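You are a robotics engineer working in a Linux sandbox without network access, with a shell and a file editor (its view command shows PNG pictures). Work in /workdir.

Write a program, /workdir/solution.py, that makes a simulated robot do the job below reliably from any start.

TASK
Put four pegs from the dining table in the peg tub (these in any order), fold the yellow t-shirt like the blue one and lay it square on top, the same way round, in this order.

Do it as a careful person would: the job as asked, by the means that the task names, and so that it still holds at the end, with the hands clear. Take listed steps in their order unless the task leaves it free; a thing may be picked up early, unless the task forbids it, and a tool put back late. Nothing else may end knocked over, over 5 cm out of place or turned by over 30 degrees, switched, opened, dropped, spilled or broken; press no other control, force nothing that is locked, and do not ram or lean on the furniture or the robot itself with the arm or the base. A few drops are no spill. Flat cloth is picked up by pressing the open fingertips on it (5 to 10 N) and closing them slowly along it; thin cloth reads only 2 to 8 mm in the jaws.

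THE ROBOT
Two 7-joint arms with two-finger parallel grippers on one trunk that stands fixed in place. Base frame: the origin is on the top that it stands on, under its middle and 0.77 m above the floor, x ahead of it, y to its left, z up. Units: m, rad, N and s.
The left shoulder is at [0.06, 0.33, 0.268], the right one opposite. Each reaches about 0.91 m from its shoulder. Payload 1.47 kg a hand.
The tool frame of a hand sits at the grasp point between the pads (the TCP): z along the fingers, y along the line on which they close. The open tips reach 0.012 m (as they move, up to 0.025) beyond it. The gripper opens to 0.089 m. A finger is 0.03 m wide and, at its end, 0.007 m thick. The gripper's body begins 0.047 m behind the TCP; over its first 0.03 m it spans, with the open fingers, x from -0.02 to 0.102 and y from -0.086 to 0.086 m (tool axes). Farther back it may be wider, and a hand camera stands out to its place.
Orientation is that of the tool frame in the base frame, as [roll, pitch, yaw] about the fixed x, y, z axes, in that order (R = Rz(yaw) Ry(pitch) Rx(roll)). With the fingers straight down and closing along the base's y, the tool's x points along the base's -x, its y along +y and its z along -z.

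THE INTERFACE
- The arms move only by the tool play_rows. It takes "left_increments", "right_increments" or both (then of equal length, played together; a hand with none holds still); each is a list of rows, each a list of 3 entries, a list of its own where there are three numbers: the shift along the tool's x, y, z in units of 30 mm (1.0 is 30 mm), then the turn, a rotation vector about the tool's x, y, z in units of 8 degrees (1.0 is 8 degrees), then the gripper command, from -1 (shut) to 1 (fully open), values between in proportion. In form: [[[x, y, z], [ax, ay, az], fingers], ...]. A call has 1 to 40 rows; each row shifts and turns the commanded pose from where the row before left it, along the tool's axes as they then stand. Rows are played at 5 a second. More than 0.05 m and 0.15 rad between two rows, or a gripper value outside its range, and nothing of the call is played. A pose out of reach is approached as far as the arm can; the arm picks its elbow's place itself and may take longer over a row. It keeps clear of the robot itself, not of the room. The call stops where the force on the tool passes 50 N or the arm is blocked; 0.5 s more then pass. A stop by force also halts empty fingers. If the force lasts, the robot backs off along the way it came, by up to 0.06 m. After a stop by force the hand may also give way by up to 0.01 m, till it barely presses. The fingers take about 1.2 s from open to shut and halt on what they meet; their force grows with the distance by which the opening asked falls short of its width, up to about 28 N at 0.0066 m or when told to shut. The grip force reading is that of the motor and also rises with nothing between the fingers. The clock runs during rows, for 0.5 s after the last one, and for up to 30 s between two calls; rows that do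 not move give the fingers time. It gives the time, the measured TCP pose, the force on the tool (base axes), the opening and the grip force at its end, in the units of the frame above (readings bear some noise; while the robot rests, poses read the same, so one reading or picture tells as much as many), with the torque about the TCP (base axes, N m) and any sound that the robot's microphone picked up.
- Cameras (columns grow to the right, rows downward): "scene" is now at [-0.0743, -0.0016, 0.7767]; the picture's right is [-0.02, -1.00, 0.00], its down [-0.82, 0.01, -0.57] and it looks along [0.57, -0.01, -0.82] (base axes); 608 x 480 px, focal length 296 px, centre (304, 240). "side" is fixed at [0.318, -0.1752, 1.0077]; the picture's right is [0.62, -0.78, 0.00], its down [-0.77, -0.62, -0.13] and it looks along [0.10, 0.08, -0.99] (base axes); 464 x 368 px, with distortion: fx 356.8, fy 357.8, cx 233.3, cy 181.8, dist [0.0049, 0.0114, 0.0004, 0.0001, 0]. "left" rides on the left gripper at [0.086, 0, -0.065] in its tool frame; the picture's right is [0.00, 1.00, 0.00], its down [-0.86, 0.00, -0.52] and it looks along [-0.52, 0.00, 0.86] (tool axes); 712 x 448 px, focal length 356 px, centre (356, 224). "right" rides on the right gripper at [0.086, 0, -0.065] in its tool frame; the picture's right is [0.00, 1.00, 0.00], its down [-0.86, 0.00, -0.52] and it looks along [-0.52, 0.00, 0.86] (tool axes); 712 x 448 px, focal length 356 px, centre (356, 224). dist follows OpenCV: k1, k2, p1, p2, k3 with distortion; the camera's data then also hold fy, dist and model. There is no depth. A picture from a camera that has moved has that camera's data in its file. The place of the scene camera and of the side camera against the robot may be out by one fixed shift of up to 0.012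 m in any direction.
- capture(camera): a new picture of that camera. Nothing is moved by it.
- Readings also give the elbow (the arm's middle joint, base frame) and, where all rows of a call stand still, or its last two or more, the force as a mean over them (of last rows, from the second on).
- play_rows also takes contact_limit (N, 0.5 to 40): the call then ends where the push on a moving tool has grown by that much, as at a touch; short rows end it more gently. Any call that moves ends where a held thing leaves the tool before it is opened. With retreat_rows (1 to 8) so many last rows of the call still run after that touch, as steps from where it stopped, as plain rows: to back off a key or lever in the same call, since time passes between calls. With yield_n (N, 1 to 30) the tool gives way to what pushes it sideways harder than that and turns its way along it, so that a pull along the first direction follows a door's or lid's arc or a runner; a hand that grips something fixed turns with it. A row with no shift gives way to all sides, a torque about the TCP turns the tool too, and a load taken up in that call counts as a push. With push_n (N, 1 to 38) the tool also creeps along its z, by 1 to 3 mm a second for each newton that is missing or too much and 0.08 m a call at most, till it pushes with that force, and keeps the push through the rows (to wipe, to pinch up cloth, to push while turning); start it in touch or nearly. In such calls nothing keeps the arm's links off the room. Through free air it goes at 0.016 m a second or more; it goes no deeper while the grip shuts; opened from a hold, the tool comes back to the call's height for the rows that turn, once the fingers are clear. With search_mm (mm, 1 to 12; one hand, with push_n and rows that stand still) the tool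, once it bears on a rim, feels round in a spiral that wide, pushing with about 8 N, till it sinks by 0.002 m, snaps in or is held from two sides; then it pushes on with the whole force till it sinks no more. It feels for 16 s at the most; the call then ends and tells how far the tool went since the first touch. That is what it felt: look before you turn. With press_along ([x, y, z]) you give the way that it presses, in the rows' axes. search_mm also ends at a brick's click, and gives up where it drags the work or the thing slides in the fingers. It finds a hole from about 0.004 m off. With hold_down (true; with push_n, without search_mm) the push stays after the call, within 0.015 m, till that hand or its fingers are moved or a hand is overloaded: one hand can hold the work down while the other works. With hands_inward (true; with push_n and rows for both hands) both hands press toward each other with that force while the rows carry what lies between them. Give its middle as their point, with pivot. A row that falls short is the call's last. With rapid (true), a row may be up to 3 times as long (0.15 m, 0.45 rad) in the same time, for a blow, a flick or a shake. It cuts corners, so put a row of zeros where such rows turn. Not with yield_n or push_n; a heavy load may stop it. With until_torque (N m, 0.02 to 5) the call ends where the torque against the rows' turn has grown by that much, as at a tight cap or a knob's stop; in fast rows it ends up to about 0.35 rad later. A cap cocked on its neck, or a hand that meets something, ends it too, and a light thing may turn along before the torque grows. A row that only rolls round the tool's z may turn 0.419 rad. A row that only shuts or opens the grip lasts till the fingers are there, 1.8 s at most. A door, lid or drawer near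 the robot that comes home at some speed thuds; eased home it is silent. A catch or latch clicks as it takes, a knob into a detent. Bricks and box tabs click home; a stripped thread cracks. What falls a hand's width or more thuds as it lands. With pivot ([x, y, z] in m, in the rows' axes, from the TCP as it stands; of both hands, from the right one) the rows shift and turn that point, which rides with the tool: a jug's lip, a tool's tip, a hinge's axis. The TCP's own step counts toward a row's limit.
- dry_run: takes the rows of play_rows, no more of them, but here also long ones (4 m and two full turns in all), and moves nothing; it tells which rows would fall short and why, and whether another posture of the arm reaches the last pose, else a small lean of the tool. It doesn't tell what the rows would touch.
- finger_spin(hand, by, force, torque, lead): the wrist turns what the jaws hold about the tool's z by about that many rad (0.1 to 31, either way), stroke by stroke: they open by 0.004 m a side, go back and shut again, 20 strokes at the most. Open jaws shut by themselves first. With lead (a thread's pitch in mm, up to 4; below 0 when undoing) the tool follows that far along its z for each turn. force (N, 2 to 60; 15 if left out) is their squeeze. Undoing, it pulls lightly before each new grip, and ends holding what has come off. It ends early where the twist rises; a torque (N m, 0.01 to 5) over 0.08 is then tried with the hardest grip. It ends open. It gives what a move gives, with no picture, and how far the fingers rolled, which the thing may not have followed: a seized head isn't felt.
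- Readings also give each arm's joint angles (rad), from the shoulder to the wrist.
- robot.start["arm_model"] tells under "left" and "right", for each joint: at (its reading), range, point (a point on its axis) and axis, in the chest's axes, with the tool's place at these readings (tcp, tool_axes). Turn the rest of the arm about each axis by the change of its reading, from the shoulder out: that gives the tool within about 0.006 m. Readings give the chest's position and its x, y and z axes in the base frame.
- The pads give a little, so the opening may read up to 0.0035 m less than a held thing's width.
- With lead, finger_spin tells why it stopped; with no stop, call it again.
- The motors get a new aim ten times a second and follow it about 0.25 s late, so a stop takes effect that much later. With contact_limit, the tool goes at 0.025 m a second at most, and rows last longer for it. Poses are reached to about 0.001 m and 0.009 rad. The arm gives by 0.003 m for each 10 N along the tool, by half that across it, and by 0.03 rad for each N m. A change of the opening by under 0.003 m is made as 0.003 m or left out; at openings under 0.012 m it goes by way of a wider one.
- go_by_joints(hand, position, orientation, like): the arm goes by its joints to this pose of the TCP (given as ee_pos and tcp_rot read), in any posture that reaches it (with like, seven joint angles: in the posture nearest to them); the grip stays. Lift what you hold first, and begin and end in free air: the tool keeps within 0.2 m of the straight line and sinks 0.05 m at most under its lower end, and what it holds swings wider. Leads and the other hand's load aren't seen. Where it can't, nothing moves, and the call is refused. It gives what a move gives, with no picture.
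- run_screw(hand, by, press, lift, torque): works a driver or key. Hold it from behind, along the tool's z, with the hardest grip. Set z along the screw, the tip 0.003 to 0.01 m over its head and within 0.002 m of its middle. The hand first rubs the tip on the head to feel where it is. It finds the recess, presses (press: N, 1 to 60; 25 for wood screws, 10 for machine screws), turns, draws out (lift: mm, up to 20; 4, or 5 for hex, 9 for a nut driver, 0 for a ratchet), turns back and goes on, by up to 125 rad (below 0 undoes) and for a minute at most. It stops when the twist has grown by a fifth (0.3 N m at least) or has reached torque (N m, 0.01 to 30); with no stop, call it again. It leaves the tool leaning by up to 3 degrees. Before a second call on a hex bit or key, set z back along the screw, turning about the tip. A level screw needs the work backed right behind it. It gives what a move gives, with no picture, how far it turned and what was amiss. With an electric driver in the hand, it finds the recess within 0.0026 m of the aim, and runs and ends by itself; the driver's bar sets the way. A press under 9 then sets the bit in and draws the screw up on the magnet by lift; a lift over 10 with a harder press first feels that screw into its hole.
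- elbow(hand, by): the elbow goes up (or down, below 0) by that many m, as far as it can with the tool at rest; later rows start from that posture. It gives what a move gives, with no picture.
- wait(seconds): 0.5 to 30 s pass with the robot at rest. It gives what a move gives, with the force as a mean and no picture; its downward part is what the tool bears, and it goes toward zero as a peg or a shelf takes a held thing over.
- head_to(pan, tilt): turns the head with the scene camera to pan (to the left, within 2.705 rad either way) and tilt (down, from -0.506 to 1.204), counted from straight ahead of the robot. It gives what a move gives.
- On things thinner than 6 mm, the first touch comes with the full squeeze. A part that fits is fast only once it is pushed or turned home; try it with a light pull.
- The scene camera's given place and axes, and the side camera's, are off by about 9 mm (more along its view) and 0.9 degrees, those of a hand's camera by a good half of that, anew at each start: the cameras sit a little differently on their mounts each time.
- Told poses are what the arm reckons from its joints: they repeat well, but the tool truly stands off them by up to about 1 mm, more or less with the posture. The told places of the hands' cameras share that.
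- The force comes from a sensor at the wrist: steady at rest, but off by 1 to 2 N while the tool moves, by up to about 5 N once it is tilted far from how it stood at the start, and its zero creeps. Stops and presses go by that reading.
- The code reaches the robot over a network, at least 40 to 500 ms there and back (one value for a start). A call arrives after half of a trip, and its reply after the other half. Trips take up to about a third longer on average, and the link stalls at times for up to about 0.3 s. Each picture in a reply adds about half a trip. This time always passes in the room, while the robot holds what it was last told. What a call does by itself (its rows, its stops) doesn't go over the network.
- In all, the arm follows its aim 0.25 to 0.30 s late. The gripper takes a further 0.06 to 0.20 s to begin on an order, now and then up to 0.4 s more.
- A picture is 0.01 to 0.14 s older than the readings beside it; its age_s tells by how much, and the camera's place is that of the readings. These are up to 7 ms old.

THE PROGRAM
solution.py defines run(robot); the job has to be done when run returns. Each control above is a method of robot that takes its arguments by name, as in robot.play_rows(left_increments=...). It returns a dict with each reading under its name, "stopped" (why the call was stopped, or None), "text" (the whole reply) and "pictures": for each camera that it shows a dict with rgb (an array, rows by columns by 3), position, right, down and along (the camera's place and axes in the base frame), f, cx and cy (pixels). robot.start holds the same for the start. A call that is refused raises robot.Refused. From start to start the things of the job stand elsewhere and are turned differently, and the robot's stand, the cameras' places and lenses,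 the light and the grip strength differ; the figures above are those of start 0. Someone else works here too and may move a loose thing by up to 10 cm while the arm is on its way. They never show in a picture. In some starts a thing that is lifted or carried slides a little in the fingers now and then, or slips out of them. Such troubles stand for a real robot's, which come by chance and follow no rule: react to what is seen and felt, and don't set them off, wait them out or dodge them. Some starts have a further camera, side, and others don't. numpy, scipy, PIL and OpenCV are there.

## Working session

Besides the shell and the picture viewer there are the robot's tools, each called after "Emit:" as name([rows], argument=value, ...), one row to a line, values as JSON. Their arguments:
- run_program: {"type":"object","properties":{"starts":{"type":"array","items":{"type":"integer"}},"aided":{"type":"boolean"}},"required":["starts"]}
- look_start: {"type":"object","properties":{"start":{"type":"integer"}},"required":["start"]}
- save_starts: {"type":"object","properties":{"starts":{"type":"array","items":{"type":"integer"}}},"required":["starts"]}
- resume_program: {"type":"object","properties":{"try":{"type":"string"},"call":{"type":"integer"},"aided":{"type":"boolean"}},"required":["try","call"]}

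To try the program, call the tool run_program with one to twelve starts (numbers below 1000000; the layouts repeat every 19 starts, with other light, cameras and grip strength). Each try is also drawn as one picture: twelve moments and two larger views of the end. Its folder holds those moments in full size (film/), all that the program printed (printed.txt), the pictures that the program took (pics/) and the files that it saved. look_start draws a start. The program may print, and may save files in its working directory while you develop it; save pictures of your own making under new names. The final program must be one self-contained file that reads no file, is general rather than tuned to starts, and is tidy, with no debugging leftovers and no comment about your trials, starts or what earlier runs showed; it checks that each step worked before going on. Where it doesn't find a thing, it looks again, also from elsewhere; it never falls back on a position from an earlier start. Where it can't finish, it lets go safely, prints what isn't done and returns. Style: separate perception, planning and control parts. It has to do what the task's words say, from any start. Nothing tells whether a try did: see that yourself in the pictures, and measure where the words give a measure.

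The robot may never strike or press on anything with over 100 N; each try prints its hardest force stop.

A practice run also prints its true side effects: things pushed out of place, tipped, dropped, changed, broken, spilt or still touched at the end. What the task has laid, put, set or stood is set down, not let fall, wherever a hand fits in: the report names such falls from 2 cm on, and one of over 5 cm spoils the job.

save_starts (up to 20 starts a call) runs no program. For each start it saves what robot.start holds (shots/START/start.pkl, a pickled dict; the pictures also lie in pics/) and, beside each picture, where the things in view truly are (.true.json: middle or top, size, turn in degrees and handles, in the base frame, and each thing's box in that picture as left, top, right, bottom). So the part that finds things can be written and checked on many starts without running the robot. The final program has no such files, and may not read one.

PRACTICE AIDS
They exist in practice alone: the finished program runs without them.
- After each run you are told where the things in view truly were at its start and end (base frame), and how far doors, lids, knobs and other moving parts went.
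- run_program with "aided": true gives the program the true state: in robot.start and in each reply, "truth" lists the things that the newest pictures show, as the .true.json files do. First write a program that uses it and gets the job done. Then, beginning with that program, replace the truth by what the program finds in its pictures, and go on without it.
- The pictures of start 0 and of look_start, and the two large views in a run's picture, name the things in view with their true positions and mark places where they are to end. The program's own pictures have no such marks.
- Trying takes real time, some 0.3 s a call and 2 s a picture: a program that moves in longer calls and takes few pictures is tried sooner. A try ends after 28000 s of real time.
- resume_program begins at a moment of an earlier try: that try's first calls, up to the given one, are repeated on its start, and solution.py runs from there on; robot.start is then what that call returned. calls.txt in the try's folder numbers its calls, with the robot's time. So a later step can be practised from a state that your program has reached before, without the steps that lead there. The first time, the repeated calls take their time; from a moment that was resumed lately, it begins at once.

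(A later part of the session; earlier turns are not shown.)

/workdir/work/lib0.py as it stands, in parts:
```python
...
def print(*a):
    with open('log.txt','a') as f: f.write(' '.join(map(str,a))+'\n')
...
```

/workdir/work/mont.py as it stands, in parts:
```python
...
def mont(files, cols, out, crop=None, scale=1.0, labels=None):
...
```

```bash
cd /workdir && ls && ls work src runs && cat src/a_head.py src/b_see.py
```

```text
__pycache__
pics
runs
shots
solution.py
src
start0
work
runs:
002_start4
003_start0
004_start0
005_start2
006_start2
007_start2
008_start2
009_start1
009_start15
009_start16
009_start18
009_start4
009_start7

src:
a_head.py
b_see.py

work:
col.py
e1.py
e2.py
e3.py
e4.py
geo.py
kin.py
lib0.py
lib1.py
m1.png
m2.png
mont.py
rep.sh
show.py
t_cal.py
"""Puts four pegs in their tub, folds the yellow t-shirt and lays it on the blue one.

Parts: geometry, perception (pictures to places and sizes), planning (places to hand
paths), control (paths to robot calls) and the job, which checks every step.
Lengths are in metres and angles in radians, in the base frame; the table is at z = 0.
"""
from dataclasses import dataclass, replace

import cv2
import numpy as np
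from scipy.ndimage import gaussian_filter1d
from scipy.optimize import least_squares
from scipy.spatial import cKDTree
from scipy.spatial.transform import Rotation

HANDS = ("left", "right")
SIDE = {"left": 1, "right": -1}
DEG = np.pi / 180
X, Y, Z = np.eye(3)

PEG_COUNT = 4
PEG_SIZE = (0.072, 0.020, 0.016)
TUB_SIZE = (0.130, 0.110, 0.055)
TUB_FLOOR = 0.004
FOLDED_THICKNESS = 0.021
FLAT_EDGE_Z = 0.002

FULL_GAP = 0.0887
FINGER_WIDTH = 0.030
CAMERA_ON_TOOL = np.array([0.086, 0.0, -0.065])
CAMERA_PITCH = 31 * DEG


class Trouble(Exception):
    """A step cannot be finished."""


# ---------------------------------------------------------------- geometry

def heading(angle):
    return np.array([np.cos(angle), np.sin(angle), 0.0])


def bearing(vector):
    return float(np.arctan2(vector[1], vector[0]))


def wrap(angle, period=2 * np.pi):
    return (angle + period / 2) % period - period / 2


def at_height(point, z):
    return np.array([point[0], point[1], z], float)


def distance(a, b):
    """Distance as seen from above."""
    return float(np.hypot(a[0] - b[0], a[1] - b[1]))


@dataclass
class Box:
    """An upright box. Its length lies along `angle`; for garments that is toward the collar."""
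    centre: np.ndarray
    angle: float
    length: float = 0.0
    width: float = 0.0
    height: float = 0.0

    @property
    def along(self):
        return heading(self.angle)

    @property
    def across(self):
        return heading(self.angle + np.pi / 2)

    def point(self, along, across, z=0.0):
        return at_height(self.centre, z) + along * self.along + across * self.across

    def local(self, points):
        offset = np.asarray(points)[..., :2] - self.centre[:2]
        return np.stack([offset @ self.along[:2], offset @ self.across[:2]], -1)

    def clearance(self, points):
        """Distance of points from the footprint, negative inside it."""
        over = np.abs(self.local(points)) - [self.length / 2, self.width / 2]
        return np.linalg.norm(np.maximum(over, 0), axis=-1) + np.minimum(over.max(-1), 0)

    def rim(self, z=0.0, radius=0.0):
        """Points round the footprint, its corners rounded by `radius`."""
        turn = np.arange(20) // 5 * np.pi / 2 + np.arange(20) % 5 * np.pi / 8
        corner = np.repeat([[1, 1], [-1, 1], [-1, -1], [1, -1]], 5, axis=0)
        flat = (corner * [self.length / 2 - radius, self.width / 2 - radius]
                + radius * np.c_[np.cos(turn), np.sin(turn)])
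        return np.array([self.point(a, b, z) for a, b in flat])


# ---------------------------------------------------------------- perception

COLOURS = {  # middle hue and tolerance in degrees, least saturation
    "yellow": (44, 14, 0.48),
    "red": (2, 14, 0.50),
    "teal": (180, 20, 0.33),
    "blue": (218, 17, 0.30),
}


class View:
    """A picture with its camera; `mount` corrects the camera's told place (shift, turn)."""

    def __init__(self, name, picture, mount=None):
        self.name = name
        self.told_position = np.array(picture["position"], float)
        self.told_axes = np.array([picture["right"], picture["down"], picture["along"]], float).T
        self.focal = picture["f"]
        self.middle = np.array([picture["cx"], picture["cy"]]) - 0.5
        smooth = cv2.GaussianBlur(picture["rgb"].astype(np.float32) / 255, (0, 0), 0.7)
        self.hue, self.saturation, self.value = cv2.split(cv2.cvtColor(smooth, cv2.COLOR_RGB2HSV))
        self.set_mount(np.zeros(6) if mount is None else mount)

    def set_mount(self, mount):
        self.position = self.told_position + self.told_axes @ mount[:3]
        self.axes = self.told_axes @ Rotation.from_rotvec(mount[3:]).as_matrix()

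    def pixels(self, points):
        seen = (np.asarray(points) - self.position) @ self.axes
        return self.middle + self.focal * seen[..., :2] / np.maximum(seen[..., 2:], 1e-3)

    def on_plane(self, pixels, z):
        pixels = np.asarray(pixels, float)
        rays = np.c_[(pixels - self.middle) / self.focal, np.ones(len(pixels))] @ self.axes.T
        return self.position + rays * ((z - self.position[2]) / np.minimum(rays[:, 2], -1e-3))[:, None]

    def mask(self, colour):
        hue, tolerance, saturation = COLOURS[colour]
        return ((np.abs(wrap(self.hue - hue, 360)) < tolerance) & (self.saturation > saturation)
                & (self.value > 0.07)).astype(np.uint8)

    def blocked(self):
        """Pixels at which an outline may be cut short: the picture's border and the black fingers."""
        dark = ((self.value < 0.26) & (self.saturation < 0.36)).astype(np.uint8)
        dark = cv2.morphologyEx(dark, cv2.MORPH_OPEN, np.ones((9, 9), np.uint8))
        dark[[0, -1], :] = dark[:, [0, -1]] = 1
        return cv2.dilate(dark, np.ones((11, 11), np.uint8)) > 0

    def from_above(self, image, grid):
        where = self.pixels(grid).astype(np.float32)
        return cv2.remap(image.astype(np.float32), where[..., 0], where[..., 1], cv2.INTER_LINEAR)


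def over_table(points):
    """Whether points lie in the arms' working area."""
    return (points[..., 0] > 0.02) & (points[..., 0] < 0.82) & (np.abs(points[..., 1]) < 0.56)


def largest_patch(view, colour, z, least_area):
    """The pixel contour of the largest patch of a colour in the working area, or None."""
    mask = cv2.morphologyEx(view.mask(colour), cv2.MORPH_CLOSE, np.ones((3, 3), np.uint8))
    best, best_area = None, least_area
    for contour in cv2.findContours(mask, cv2.RETR_EXTERNAL, cv2.CHAIN_APPROX_NONE)[0]:
        if len(contour) < 20:
            continue
        points = view.on_plane(contour[:, 0], z)
        area = cv2.contourArea(points[:, :2].astype(np.float32))
        if area > best_area and over_table(points).mean() > 0.8:
            best, best_area = contour[:, 0], area
    return best


class Outline:
    """The smoothed edge of a coloured patch; `free` marks where it is the thing's own edge."""

    def __init__(self, view, contour):
        self.view = view
        self.free = ~view.blocked()[contour[:, 1], contour[:, 0]]
        edge = gaussian_filter1d(contour.astype(float), 1.5, axis=0, mode="wrap")
        self.edge = edge + 0.5 * self.outward(edge)

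    @staticmethod
    def outward(loop):
        tangent = np.roll(loop, -3, 0) - np.roll(loop, 3, 0)
        normal = np.c_[tangent[:, 1], -tangent[:, 0]]
        normal /= np.maximum(np.linalg.norm(normal, axis=1, keepdims=True), 1e-9)
        return normal * np.sign(np.sum(normal * (loop - loop.mean(0))))

    def points(self, z):
        return self.view.on_plane(self.edge, z)[:, :2]

    def free_edge(self, z):
        """Points of the thing's own edge on the plane z, with their outward normals."""
        points = self.points(z)
        return points[self.free], self.outward(points)[self.free]

    def area(self, z):
        return cv2.contourArea(self.points(z).astype(np.float32))


def find_outline(view, colour, z, least_area=0.004):
    contour = largest_patch(view, colour, z, least_area)
    return None if contour is None else Outline(view, contour)


def match_edges(points, normals, others, other_normals, reach):
    """Index pairs of near points of two edges that face the same way."""
    weight = reach
    gap, nearest = cKDTree(np.c_[others, weight * other_normals]).query(np.c_[points, weight * normals])
    return np.flatnonzero(gap < reach), nearest[gap < reach]


def calibrate(outlines):
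    """Each camera's mount correction that makes all views of the flat shirt agree; and the misfit."""
    names = sorted({outline.view.name for outline in outlines})
    spread = np.tile([0.004] * 3 + [0.008] * 3, len(names))

    def edges(guess):
        for outline in outlines:
            outline.view.set_mount(guess.reshape(-1, 6)[names.index(outline.view.name)])
        return [outline.free_edge(FLAT_EDGE_Z) for outline in outlines]

    def misfits(guess, pairs):
        seen = edges(guess)
        return np.concatenate([np.sum((seen[i][0][a] - seen[j][0][b]) * seen[j][1][b], 1)
                               for i, j, a, b in pairs])

    guess = np.zeros(len(spread))
    for reach in (0.035, 0.02, 0.01, 0.006):
        seen, pairs = edges(guess), []
        for i in range(len(seen)):
            for j in range(i):
                a, b = match_edges(*seen[i], *seen[j], reach)
                pairs.append((i, j, a[::6], b[::6]))
        guess = least_squares(lambda g: np.r_[misfits(g, pairs) / 0.001, g / spread], guess,
                              loss="soft_l1", x_scale=spread, max_nfev=8).x
    misfit = float(np.median(np.abs(misfits(guess, pairs))))
    return dict(zip(names, guess.reshape(-1, 6))), misfit
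```

```bash
cd /workdir && cat work/lib0.py work/lib1.py && for f in work/e1.py work/e2.py work/e3.py work/e4.py; do echo "#### $f"; cat $f; done; cat work/rep.sh work/show.py work/mont.py work/geo.py work/kin.py work/t_cal.py
```

```text
import time, json
import numpy as np, cv2
from scipy.spatial.transform import Rotation as Rot, Slerp
np.set_printoptions(precision=4, suppress=True, linewidth=160)
GAP=0.0887
def print(*a):
    with open('log.txt','a') as f: f.write(' '.join(map(str,a))+'\n')
def down(yaw_deg=0.0, lean=(0,0,0)):
    """fingers down; yaw 0: closing along y, camera toward the robot"""
    R=Rot.from_euler('z',yaw_deg,degrees=True)*Rot.from_matrix(np.diag([-1.,1,-1]))
    return Rot.from_rotvec(np.radians(lean))*R
class Bot:
    def __init__(s,robot):
        s.r=robot; s.st=robot.start; s.t0=time.time()
        s.g={h:(GAP if s.st[h+'_finger_gap']>0.08 else (0 if s.st[h+'_finger_gap']<0.02 else s.st[h+'_finger_gap'])) for h in('left','right')}
        s.n=0
    def pose(s,h): return np.array(s.st[h+'_ee_pos']), Rot.from_euler('xyz',s.st[h+'_tcp_rot'])
    def log(s,tag):
        st=s.st
        print(f"[{tag}] t={st['clock']:.1f} w={time.time()-s.t0:.0f}",*[f"{h[0]} {np.round(st[h+'_ee_pos'],3)} F{st[h+'_wrist_force']} g{st[h+'_finger_gap']}/{st[h+'_grip_force']}" for h in('left','right')])
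        for l in st['text'].split('\n'):
            if not l.startswith(('clock','left_','right_','chest','head pan','left joints','right joints')): print('   !!',l)
    def rows(s,h,poses,start=None):
        p,R=start or s.pose(h); out=[]
        for q,S,g in poses:
            out.append([(R.inv().apply(q-p)/0.03).tolist(),(np.degrees((R.inv()*S).as_rotvec())/8).tolist(),float(np.clip(2*g/GAP-1,-1,1))])
            p,R=q,S
        return out
    def play(s,paths,tag='',**kw):
        rows={h:s.rows(h,P) for h,P in paths.items()}
        n=max(len(r) for r in rows.values())
        for h,r in rows.items():
            r+= [[[0,0,0],[0,0,0],r[-1][2]]]*(n-len(r)); s.g[h]=paths[h][-1][2]
        for i in range(0,n,40):
            s.st=s.r.play_rows(**{h+'_increments':r[i:i+40] for h,r in rows.items()},**kw)
            if s.st['stopped']: break
        s.log(tag); return s.st
    def line(s,h,way,step=0.04,rstep=0.14,n=None):
        p,R=s.pose(h); g=s.g[h]; out=[]
        for q,S,k in way:
            q=p if q is None else np.array(q,float); S=R if S is None else S; k=g if k is None else k
            m=n or max(1,int(np.ceil(max(np.linalg.norm(q-p)/step,(R.inv()*S).magnitude()/rstep))))
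            sl=Slerp([0,1],Rot.concatenate([R,S]))
            out+=[(p+(q-p)*i/m,sl(i/m),g+(k-g)*i/m) for i in range(1,m+1)]
            p,R,g=q,S,k
        return out
    def go(s,tag='go',step=0.04,n=None,kw={},**ways):
        return s.play({h:s.line(h,w,step=step,n=n) for h,w in ways.items()},tag,**kw)
    def cap(s,c):
        r=s.r.capture(camera=c)
        if c in('scene',):
          for t in r.get('truth',[]) if isinstance(r.get('truth',[]),list) else r['truth']['things']:
            if 'yellow' in t['name']: print('   truth',t['centre'],t['own_corners'],t['neck'],t['top_z'],{k:x for k,x in t.items() if k not in ('name','centre','own_corners','neck','top_z','corners','box')})
        s.seen=r
        return r['pictures'][c]
Z=np.array([0,0,1.])
def reach(gap): return 0.012+0.055*np.sqrt(1-((gap-0.0178)/0.11)**2)-0.042
def tcp(tip,R,gap=0.0): return np.asarray(tip,float)-R.apply([0,0,reach(gap)])
def tip_of(b,h):
    p,R=b.pose(h); return p+R.apply([0,0,reach(b.st[h+'_finger_gap'])])
def unit(v): v=np.array(v,float); return v/np.linalg.norm(v)
def pinch(b,grips,force=6,ztop=0.004,hover=0.05):
    """grips: hand -> (point of the finger that stays, direction to the other finger, gap, R)"""
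    ways={}
    for h,(p,o,g,R) in grips.items():
        c=np.array([p[0],p[1],0])+o*g/2
        ways[h]=[(tcp(c+Z*(ztop+hover),R,g),R,g),(tcp(c+Z*(ztop+0.006),R,g),R,g)]
    b.go('above',**ways)
    b.go('press',n=4,kw=dict(push_n=force),**{h:[(None,None,None)] for h in grips})
    paths={}
    for h,(p,o,g,R) in grips.items():
        q,S=b.pose(h); n=max(int(np.ceil(gg[2]/0.0065)) for gg in grips.values())
        paths[h]=[(q-o*g/2*min(i/n,1),S,g*max(1-i/n,0)) for i in range(1,n+3)]
    b.play(paths,'pinch',push_n=force)
def shirt_frame(t):
    c=np.array(t['own_corners']); o=(c[0]+c[1])/2; o[2]=0
    u=np.array(t['neck'])-o; u[2]=0; u=unit(u); return o,u,np.cross(Z,u)
def truth(st,name): return [t for t in st['truth'] if name in t['name']]
PARK={'left':(0.40,0.45,0.28),'right':(0.40,-0.42,0.28)}

def side_fold(b,o,u,v,sg,W=0.18,bite=(0.02,0.028),tilts=(30,5),pics=True,clear=0.004):
    far,near=('left','right') if sg>0 else ('right','left')
    out=v*sg; R=down(180)
    m={near:0.1665-bite[0],far:0.2525-bite[1]}; s={near:0.022,far:0.342}; g={near:bite[0]+clear,far:bite[1]+clear}
    tilt={near:tilts[0],far:tilts[1]}
    b.go('over',**{h:[(o+u*s[h]+out*m[h]+Z*0.15,R,g[h])] for h in m})
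    R0=Rot.from_rotvec(np.cross(out,Z)*np.radians(-3))*R
    pinch(b,{h:(o+u*s[h]+out*m[h],out,g[h],R0) for h in m})
    if pics: b.cap(near); b.cap(far)
    paths={h:[] for h in m}; N=14
    for h in m:
        d=m[h]-W/2
        for i in range(1,N+1):
            a=np.pi*i/N; t=i/N
            p=o+u*s[h]+out*(W/2+d*np.cos(a)+0.006*t)+Z*(0.002+d*0.85*np.sin(a)+(0.014 if h==near else 0.013)*t)
            S=Rot.from_rotvec(np.cross(out,Z)*np.radians(tilt[h])*t)*R
            paths[h].append((tcp(p,S),S,0))
    b.play(paths,'over')
    ways={}
    for h in m:
        q,S=b.pose(h)
        ways[h]=b.line(h,[(q+Z*0.001,S,0.014)],n=2)
        ways[h]+=[(q+Z*0.001+(-out*0.008+Z*0.001)*i,S,0.014) for i in range(1,6)]
    b.play(ways,'release')
    b.go('rise',**{h:[(b.pose(h)[0]+Z*0.10,R,None)] for h in m})
    if pics: b.cap(near); b.cap(far)
def park(b):
    b.go('park',**{h:[(PARK[h],down(180),None)] for h in PARK})
def turn_hands(b):
    b.go('turn',left=[((0.5,0.2,0.25),down(90),None),((0.55,0.25,0.22),down(180),None)],right=[((0.4,-0.3,0.25),down(90),None),((0.35,-0.2,0.22),down(180),None)])

def half_fold(b,o,u,v,bite=0.036,clear=0.004,yy=0.072,tilt=20):
    top=0.440; m=top-bite; g=bite+clear
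    sg={'left':1,'right':-1}
    R={'left':down(270,(-8,0,0)),'right':down(90,(8,0,0))}
    b.go('over',**{h:[(o+u*m+v*sg[h]*(yy+0.03)+Z*0.15,R[h],g)] for h in sg})
    pinch(b,{h:(o+u*m+v*sg[h]*yy,u,g,Rot.from_rotvec(v*np.radians(6))*R[h]) for h in sg},ztop=0.010)
    b.cap('left'); b.cap('right')
    end=-0.017+(0.445-m); mid=(m+end)/2; d=(m-end)/2
    paths={h:[] for h in sg}; N=20
    for h in sg:
        for i in range(1,N+1):
            a=np.pi*i/N; t=i/N
            p=o+u*(mid+d*np.cos(a))+v*sg[h]*yy+Z*(0.004+d*0.75*np.sin(a)+0.018*t)
            S=Rot.from_rotvec(np.cross(u,Z)*np.radians(tilt)*t)*R[h]
            paths[h].append((tcp(p,S),S,0))
    b.play({h:P[:N//2] for h,P in paths.items()},'half up'); b.cap('scene'); b.cap('left')
    b.play({h:P[N//2:] for h,P in paths.items()},'half over'); b.cap('left')
    ways={}
    for h in sg:
        q,S=b.pose(h)
        ways[h]=b.line(h,[(q+Z*0.001,S,0.02)],n=2)
        ways[h]+=[(q+Z*0.001+(-u*0.009-Z*0.000)*i,S,0.02) for i in range(1,7)]
    b.play(ways,'release')
    b.go('rise',**{h:[(b.pose(h)[0]+Z*0.12+u*0.08,R[h],None)] for h in sg})
    b.cap('left'); b.cap('right')
def spin(b,h,c,c2,y0,y1,force=4,g=GAP):
    c=np.array(c); c2=np.array(c2)
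    b.go('over',**{h:[(c+Z*0.15,down(y0),g)]})
    b.go('above',**{h:[(tcp(c+Z*0.02,down(y0),g),None,g)]})
    b.go('press',n=6,kw=dict(push_n=force),**{h:[(None,None,None)]})
    b.cap(h)
    q,S=b.pose(h); N=26
    P=[(q+(c2-c)*i/N,down(y0+(y1-y0)*i/N),g) for i in range(1,N+1)]
    b.play({h:P},'spin',push_n=force)
    b.cap(h)
    b.go('rise',**{h:[(b.pose(h)[0]+Z*0.2,None,None)]})
    b.cap(h)
def carry(b,c,u,w,c2,u2,ztop,bite=0.035,clear=0.008,tilt=10):
    c=np.array(c); c2=np.array(c2); v=np.cross(Z,u); v2=np.cross(Z,u2)
    sg={'left':1,'right':-1}; yaw=np.degrees(np.arctan2(u[1],u[0])); yaw2=np.degrees(np.arctan2(u2[1],u2[0]))
    R={h:down(180+yaw,-u*sg[h]*tilt) for h in sg}; g=bite+clear; m=w/2-bite
    b.go('over',**{h:[(c+v*sg[h]*(w/2+0.03)+Z*0.15,R[h],g)] for h in sg})
    pinch(b,{h:(c+v*sg[h]*m,v*sg[h],g,R[h]) for h in sg},ztop=0.014,force=7)
    b.cap('left')
    b.go('lift',step=0.015,**{h:[(b.pose(h)[0]+Z*0.10,None,None)] for h in sg})
    b.cap('left'); b.cap('scene')
    R2={h:down(180+yaw2,-u2*sg[h]*tilt) for h in sg}
    b.go('carry',step=0.025,**{h:[(tcp(c2+v2*sg[h]*m+Z*0.11,R2[h]),R2[h],None)] for h in sg})
    b.cap('left')
    b.go('lower',step=0.012,**{h:[(tcp(c2+v2*sg[h]*m+Z*(ztop+0.006),R2[h]),R2[h],None)] for h in sg})
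    b.cap('left')
    b.go('open',n=5,**{h:[(b.pose(h)[0]+v2*sg[h]*g/2+Z*0.003,None,g)] for h in sg})
    b.go('rise',**{h:[(b.pose(h)[0]+Z*0.12+v2*sg[h]*0.02,None,None)] for h in sg})
    b.cap('left')
#### work/e1.py
def run(robot):
    b=Bot(robot)
    print(robot.start.keys()); print(robot.start.get('truth'))
    st=b.go(left=[((0.42,0.335,0.22),down(0),None)],right=[((0.42,-0.2,0.25),down(0),None)])
    print(st['text']); print(st.keys(), st['pictures'].keys())
    b.cap('left')
    b.log('cap')
    # pinch at the left hem corner
    b.go(left=[((0.30,0.17,0.22),down(0),0.04),((0.30,0.17,0.035),down(0),0.04)])
    st=b.go(left=[((0.30,0.17,0.005),None,None)],step=0.005,kw=dict(contact_limit=3))
    print(st['text'])
    b.cap('left')
    st=b.go(left=[(None,None,None)],n=4,kw=dict(push_n=7))
    print(st['text'])
    st=b.go(left=[(None,None,0.0)],n=10,kw=dict(push_n=7))
    print(st['text'])
    b.cap('left')
    b.go(left=[((0.30,0.15,0.10),None,None)],step=0.02)
    b.cap('left'); b.cap('scene'); b.cap('side')
    b.go(left=[((0.30,0.10,0.25),None,None)],step=0.02)
    b.cap('left'); b.cap('scene'); b.cap('right')
    b.log('end')
#### work/e2.py
def run(robot):
    b=Bot(robot)
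    o,u,v=shirt_frame(truth(robot.start,'yellow')[0])
    turn_hands(b)
    side_fold(b,o,u,v,1,bite=(0.024,0.032))
    park(b); b.cap('scene')
    t=truth(b.seen,'yellow')[0]; c=np.array(t['own_corners'][0]); n=np.array(t['neck']); c[2]=n[2]=0
    a=np.arctan2(*(n-c)[1::-1])-np.arctan2(0.1665,0.4345); u=np.array([np.cos(a),np.sin(a),0]); v=np.cross(Z,u); o=c+v*0.1665
    side_fold(b,o,u,v,-1,bite=(0.024,0.032))
    park(b); b.cap('scene')
    t=truth(b.seen,'yellow')[0]; n=np.array(t['neck']); n[2]=0; o=n-u*0.4345
    print(o,u)
    half_fold(b,o,u,v)
    park(b); b.cap('scene')
    b.go('look',left=[((0.26,0.03,0.25),down(180),GAP)]); b.cap('left')
#### work/e3.py
def run(robot):
    b=Bot(robot)
    u=np.array([1.,0,0])
    carry(b,(0.425,0.039,0),u,0.168,(0.342,0.319,0),unit([1,0.017,0]),0.042)
    park(b)
    b.go('look',left=[((0.36,0.55,0.3),down(270),GAP)],right=[((0.3,0.05,0.3),down(90),GAP)]);b.cap('scene'); b.cap('side')
    t=truth(b.seen,'yellow')[0]; print(t)
    b.go('look',left=[((0.33,0.32,0.27),down(180),GAP)],right=[((0.3,-0.2,0.3),down(90),GAP)]);b.cap('left')
#### work/e4.py
CAM=np.array([0.086,0,-0.065])
def view(cam,yaw,pitch):
    R=down(yaw)*Rot.from_euler('y',pitch,degrees=True)
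    return np.array(cam)-R.apply(CAM),R
def run(robot):
    b=Bot(robot)
    c=np.array(truth(robot.start,'yellow')[0]['centre']); c[2]=0
    Y=np.array([0,1.,0]); X=np.array([1.,0,0])
    print(robot.dry_run(left_increments=b.rows('left',[(np.array([0.9,0,0.1]),down(10),GAP),(np.array([0.1,0.0,0.05]),down(90),GAP),(np.array([0.2,0.33,0.05]),down(180),GAP)])))
    for h in ('left','right'):
        if h=='left':
            r=robot.go_by_joints(hand='right',position=[0.3,-0.55,0.3],orientation=[np.pi,0,0],like=[-0.7,-0.5,0,2.3,0,1.2,-0.7]); b.st=r; b.log('joints'); print(r['right_joint angles'])
        for cam,yaw,pitch in ((c+Z*0.36-Y*0.13,90,10),(c+Z*0.46,180,31),(c+Z*0.36+Y*0.13,270,10)):
            p,R=view(cam,yaw,pitch)
            b.go('view',step=0.05,**{h:[(p,R,None)]}); print(b.st[h+'_joint angles']); b.cap(h)
        if h=='left': b.go('park',left=[((0.3,0.55,0.3),down(180),None)])
    b.go('park',right=[((0.3,-0.55,0.3),down(180),None)]); b.cap('scene')
    b.go('look',right=[(*view((0.4,-0.22,0.46),180,31),None)]); b.cap('right')
    b.go('look',left=[(*view((0.36,0.3,0.42),180,31),None)]); b.cap('left')
cd /workdir; date; d=$(ls -d runs/* | tail -1); cut -c1-260 $d/log.txt | uniq; python3 work/show.py last ${1:-0.65} ${2:-4} $3
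import sys,glob,os
sys.path.insert(0,os.path.dirname(__file__))
from mont import mont
run=sys.argv[1]
d=sorted(glob.glob(f'/workdir/runs/{run}*'))[-1] if run!='last' else sorted(glob.glob('/workdir/runs/*'))[-1]
sc=float(sys.argv[2]) if len(sys.argv)>2 else 0.7
cols=int(sys.argv[3]) if len(sys.argv)>3 else 3
fs=[f for f in sorted(glob.glob(d+'/pics/*.png')) if not os.path.basename(f).startswith('000')]
if len(sys.argv)>4: fs=eval('fs['+sys.argv[4]+']') if ':' in sys.argv[4] else [fs[int(i)] for i in sys.argv[4].split(',')]
mont(fs,cols,'/workdir/work/m1.png',scale=sc,labels=[os.path.basename(f)[:-4] for f in fs])
print(d,len(fs))
import cv2, numpy as np, sys
def mont(files, cols, out, crop=None, scale=1.0, labels=None):
    ims=[]
    for i,f in enumerate(files):
        im=cv2.imread(f) if isinstance(f,str) else f
        if crop: im=im[crop[1]:crop[3],crop[0]:crop[2]]
        if scale!=1: im=cv2.resize(im,None,fx=scale,fy=scale,interpolation=cv2.INTER_CUBIC if scale>1 else cv2.INTER_AREA)
        im=im.copy()
        if labels: cv2.putText(im,str(labels[i]),(5,20),0,0.6,(0,255,255),2)
        ims.append(im)
    h=max(i.shape[0] for i in ims); w=max(i.shape[1] for i in ims)
    rows=(len(ims)+cols-1)//cols
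    M=np.zeros((h*rows,w*cols,3),np.uint8)
    for i,im in enumerate(ims):
        r,c=divmod(i,cols); M[r*h:r*h+im.shape[0],c*w:c*w+im.shape[1]]=im
    cv2.imwrite(out,M)
import json,glob,os,pickle,cv2,numpy as np
def loadpic(png):
    c=json.load(open(png[:-4]+'.json')); c={k:(np.array(v) if isinstance(v,list) else v) for k,v in c.items()}
    c['rgb']=cv2.imread(png)[:,:,::-1].copy(); return c
def project(c,P):
    d=np.asarray(P)-c['position']; z=d@c['along']; z=np.where(z>1e-3,z,1e-3)
    x=d@c['right']/z; y=d@c['down']/z
    if 'dist' in c:
        k1,k2,p1,p2,k3=c['dist']; r=x*x+y*y; s=1+k1*r+k2*r*r+k3*r**3
        x,y=x*s+2*p1*x*y+p2*(r+2*x*x),y*s+p1*(r+2*y*y)+2*p2*x*y
    return np.stack([c['cx']+c['f']*x-0.5,c['cy']+c.get('fy',c['f'])*y-0.5],-1)
def rect(c,z=0,xr=(0.1,0.8),yr=(-0.45,0.5),res=0.001,grid=True):
    xs=np.arange(xr[1],xr[0],-res); ys=np.arange(yr[1],yr[0],-res)
    X,Y=np.meshgrid(xs,ys,indexing='ij'); uv=project(c,np.stack([X,Y,np.full_like(X,z)],-1)).astype(np.float32)
    im=cv2.remap(c['rgb'][:,:,::-1],uv[...,0],uv[...,1],cv2.INTER_LINEAR)
    if grid:
        o=im.copy()
        for x in np.arange(np.ceil(xr[0]*20)/20,xr[1],0.05):
            r=int(round((xr[1]-x)/res)); cv2.line(o,(0,r),(o.shape[1],r),(255,255,255),1); cv2.putText(im,f'{x:.2f}',(2,r-2),0,0.4,(255,255,0),1)
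        for y in np.arange(np.ceil(yr[0]*20)/20,yr[1],0.05):
            r=int(round((yr[1]-y)/res)); cv2.line(o,(r,0),(r,o.shape[0]),(255,255,255),1); cv2.putText(im,f'{y:.2f}',(r+2,12),0,0.4,(255,255,0),1)
        im=cv2.addWeighted(im,0.75,o,0.25,0)
    return im
import numpy as np, pickle
from scipy.spatial.transform import Rotation as Rot
from scipy.optimize import least_squares
class Kin:
    def __init__(s,m,chest):
        s.at=np.array(m['at']); s.lim=np.array(m['range']); s.pt=np.array(m['point'])+chest; s.ax=np.array(m['axis']); s.ax/=np.linalg.norm(s.ax,axis=1)[:,None]
        s.tcp=np.array(m['tcp'])+chest; s.R=np.array(m['tool_axes']).T
    def fk(s,q):
        R=np.eye(3); t=np.zeros(3); P=[];A=[]
        Rs=Rot.from_rotvec(s.ax*(q-s.at)[:,None]).as_matrix()
        for i in range(7):
            P.append(R@s.pt[i]+t); A.append(R@s.ax[i])
            t=t+R@(s.pt[i]-Rs[i]@s.pt[i]); R=R@Rs[i]
        return R@s.tcp+t,R@s.R,np.array(P),np.array(A)
import sys,time; sys.path.insert(0,'work')
exec(open('src/a_head.py').read()+open('src/b_see.py').read())
from geo import loadpic
import glob,json
np.set_printoptions(precision=4,suppress=True,linewidth=150)
for s in (1,4,7,15,16,18):
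    d=f'runs/009_start{s}/pics/'
    fs=sorted(glob.glob(d+'0*_left.png'))[1:4]+sorted(glob.glob(d+'0*_right.png'))[1:4]
    V=[View(f.split('_')[-1][:-4],loadpic(f)) for f in fs]
    O=[find_outline(v,'yellow',0.002) for v in V]
    t=[t for t in json.load(open(f'shots/{s}/pics/000_scene.true.json'))['things'] if 'yellow' in t['name']][0]
    c=np.array(t['own_corners'])
    def rep():
        out=[]
        for o in O:
            p,n=o.free_edge(0.002)
            hem=p[(n[:,0]<-0.95)&(p[:,0]<c[0,0]+0.03)]; l=p[(n[:,1]>0.95)&(p[:,0]<c[0,0]+0.23)]; r=p[(n[:,1]<-0.95)&(p[:,0]<c[0,0]+0.23)]
            out.append(np.round(1000*np.array([np.median(hem[:,0])-c[:2,0].mean(),np.median(l[:,1])-c[1,1],np.median(r[:,1])-c[0,1],p[:,0].max()-c[0,0]]),1).tolist())
        return out
    print(s,'before',rep())
    t0=time.time(); m,e=calibrate(O); print('  ',m,round(e*1000,2),round(time.time()-t0,1)); print('   after',rep())
```

View /workdir/start0/pics/000_scene.png

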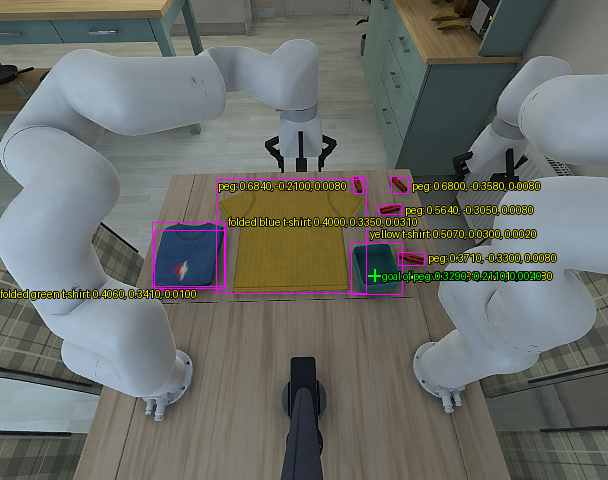

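```bash
cd /workdir && python3 -c "
import json
t=json.load(open('shots/0/pics/000_scene.true.json'))
print(json.dumps(t)[:3500])
import pickle
s=pickle.load(open('shots/0/start.pkl','rb'))
print(s.keys()); print(s['arm_model'])
"; ls runs/009_start1/pics runs/008_start2/pics runs/007_start2/pics runs/006_start2/pics | grep -v json; python3 work/show.py 009_start1/ 0.55 3
```

```text
{"time_s": 0.0, "things": [{"name": "peg", "centre": [0.68, -0.358, 0.008], "size": [0.072, 0.02, 0.016], "yaw": 27.0, "tilt": 0, "foot_top_z": [0.0, 0.016], "box": [391, 176, 408, 193]}, {"name": "line tub", "top": [0.329, -0.211, 0.004], "size": [0.104, 0.124], "yaw": 96.0}, {"name": "peg", "centre": [0.564, -0.305, 0.008], "size": [0.072, 0.02, 0.016], "yaw": -77.0, "tilt": 0, "foot_top_z": [0.0, 0.016], "box": [379, 204, 401, 214]}, {"name": "peg", "centre": [0.684, -0.21, 0.008], "size": [0.072, 0.02, 0.016], "yaw": -173.0, "tilt": 0, "foot_top_z": [0.0, 0.016], "box": [353, 176, 363, 193]}, {"name": "peg", "centre": [0.371, -0.33, 0.008], "size": [0.072, 0.02, 0.016], "yaw": 70.0, "tilt": 0, "foot_top_z": [0.0, 0.016], "box": [398, 252, 424, 265]}, {"name": "yellow t-shirt", "centre": [0.507, 0.03, 0.002], "corners": [[0.275, 0.197, 0.002], [0.276, -0.136, 0.002], [0.622, -0.222, 0.003], [0.622, 0.283, 0.003]], "top_z": 0.008, "own_corners": [[0.276, -0.136, 0.002], [0.275, 0.197, 0.002], [0.622, 0.283, 0.003], [0.622, -0.222, 0.003]], "lies_open": 1.0, "neck": [0.71, 0.03, 0.002], "box": [216, 179, 366, 293]}, {"name": "peg tub", "centre": [0.329, -0.211, 0.028], "size": [0.11, 0.13, 0.055], "yaw": 96.0, "tilt": 0, "foot_top_z": [0.0, 0.055], "box": [351, 243, 402, 294]}, {"name": "folded blue t-shirt", "centre": [0.4, 0.335, 0.031], "size": [0.189, 0.229, 0.021], "yaw": -89.0, "tilt":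 0, "foot_top_z": [0.021, 0.042], "box": [152, 222, 224, 286]}, {"name": "folded green t-shirt", "centre": [0.406, 0.341, 0.01], "size": [0.189, 0.229, 0.021], "yaw": -92.0, "tilt": 0, "foot_top_z": [0.0, 0.021], "box": [154, 230, 225, 288]}]}
dict_keys(['stopped', 'text', 'clock', 'left_ee_pos', 'left_tcp_rot', 'left_wrist_force', 'left_torque', 'left_finger_gap', 'left_grip_force', 'left_joint angles', 'left_elbow', 'right_ee_pos', 'right_tcp_rot', 'right_wrist_force', 'right_torque', 'right_finger_gap', 'right_grip_force', 'right_joint angles', 'right_elbow', 'chest position', 'chest axes', 'head pan, tilt', 'pictures', 'arm_model'])
{'left': {'at': [0.344, 0.32254, 0.35343, 1.57586, -0.11537, 1.26397, -2.42548], 'range': [[-3.05433, 3.05433], [-2.02458, 2.05949], [-3.05433, 3.05433], [-0.05236, 3.15905], [-3.05433, 3.05433], [-1.65806, 3.10669], [-3.05433, 3.05433]], 'point': [[0.06, 0.33, 0.0], [0.06, 0.33, 0.0], [0.1474, 0.2987, 0.2779], [0.1853, 0.2658, 0.2623], [0.4551, 0.0431, 0.2321], [0.4551, 0.0431, 0.2321], [0.5125, -0.0067, 0.1351]], 'axis': [[0.0, 0.0, -1.0], [0.3373, 0.9414, 0.0], [-0.2985, 0.1069, -0.9484], [0.6254, 0.7725, -0.1097], [-0.7194, 0.6253, 0.3023], [0.656, 0.7547, 0.0], [0.0002, -0.0001, 1.0]], 'slides': [False, False, False, False, False, False, False], 'tcp': [0.5124, -0.0067, -0.0147], 'tool_axes': [[-1.0, -0.0005, 0.0002], [-0.0005, 1.0, 0.0001], [-0.0002, 0.0001, -1.0]]}, 'right': {'at': [-1.26379, -0.31329, 0.88733, 2.20191, 0.26389, 1.15471, 2.63143], 'range': [[-3.05433, 3.05433], [-2.02458, 2.05949], [-3.05433, 3.05433], [-0.05236, 3.15905], [-3.05433, 3.05433], [-1.65806, 3.10669], [-3.05433, 3.05433]], 'point': [[0.06, -0.33, 0.0], [0.06, -0.33, 0.0], [0.0327, -0.2439, 0.2788], [0.081, -0.2617, 0.289], [0.3907, -0.4117, 0.219], [0.3907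, -0.4117, 0.219], [0.4571, -0.4488, 0.122]], 'axis': [[0.0, 0.0, 1.0], [0.9532, 0.3023, 0.0], [-0.0931, 0.2938, 0.9513], [0.379, 0.894, -0.239], [0.7983, -0.4465, -0.4042], [0.4879, 0.8729, -0.0005], [-0.0002, -0.0004, -1.0]], 'slides': [False, False, False, False, False, False, False], 'tcp': [0.457, -0.4489, -0.0278], 'tool_axes': [[-1.0, -0.0004, 0.0002], [-0.0004, 1.0, -0.0004], [-0.0002, -0.0004, -1.0]]}}
runs/006_start2/pics:
000_left.png
000_right.png
000_scene.png
000_side.png
008_right.png
009_left.png
014_right.png
015_left.png
018_scene.png
025_left.png
026_right.png
031_left.png
032_right.png
035_scene.png
041_left.png
042_right.png
045_scene.png
046_left.png
048_left.png
052_left.png
053_right.png
056_scene.png
058_left.png

runs/007_start2/pics:
059_left.png
064_left.png
067_left.png
069_left.png
072_scene.png

runs/008_start2/pics:
074_scene.png
080_left.png
082_left.png
083_scene.png
085_left.png
088_left.png
091_left.png
095_scene.png
096_side.png
098_left.png

runs/009_start1/pics:
000_left.png
000_right.png
000_scene.png
000_side.png
005_left.png
007_left.png
010_left.png
014_right.png
016_right.png
019_right.png
021_scene.png
023_right.png
026_left.pngTraceback (most recent call last):
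  File "/workdir/work/show.py", line 10, in <module>
    mont(fs,cols,'/workdir/work/m1.png',scale=sc,labels=[os.path.basename(f)[:-4] for f in fs])
    ~~~~^^^^^^^^^^^^^^^^^^^^^^^^^^^^^^^^^^^^^^^^^^^^^^^^^^^^^^^^^^^^^^^^^^^^^^^^^^^^^^^^^^^^^^^
  File "/workdir/work/mont.py", line 11, in mont
    h=max(i.shape[0] for i in ims); w=max(i.shape[1] for i in ims)
ValueError: max() iterable argument is empty
```

```bash
cd /workdir && python3 - <<'E'
import sys,glob; sys.path.insert(0,'work')
from mont import mont
fs=[f'runs/009_start{s}/pics/'+n for s in (1,4) for n in ()]
a=[]
for s in (1,4,7):
    d=f'runs/009_start{s}/pics/'
    a+=[sorted(glob.glob(d+'0*_left.png'))[2],sorted(glob.glob(d+'0*_right.png'))[-1],sorted(glob.glob(d+'0*_left.png'))[-1]]
mont(a,3,'work/m1.png',scale=0.75)
b=['runs/006_start2/pics/'+n for n in ('018_scene.png','035_scene.png','041_left.png','046_left.png','048_left.png','058_left.png')]+['runs/007_start2/pics/069_left.png','runs/008_start2/pics/082_left.png','runs/008_start2/pics/098_left.png']
mont(b,3,'work/m2.png',scale=0.75)
E
```

```text
(no output)
```

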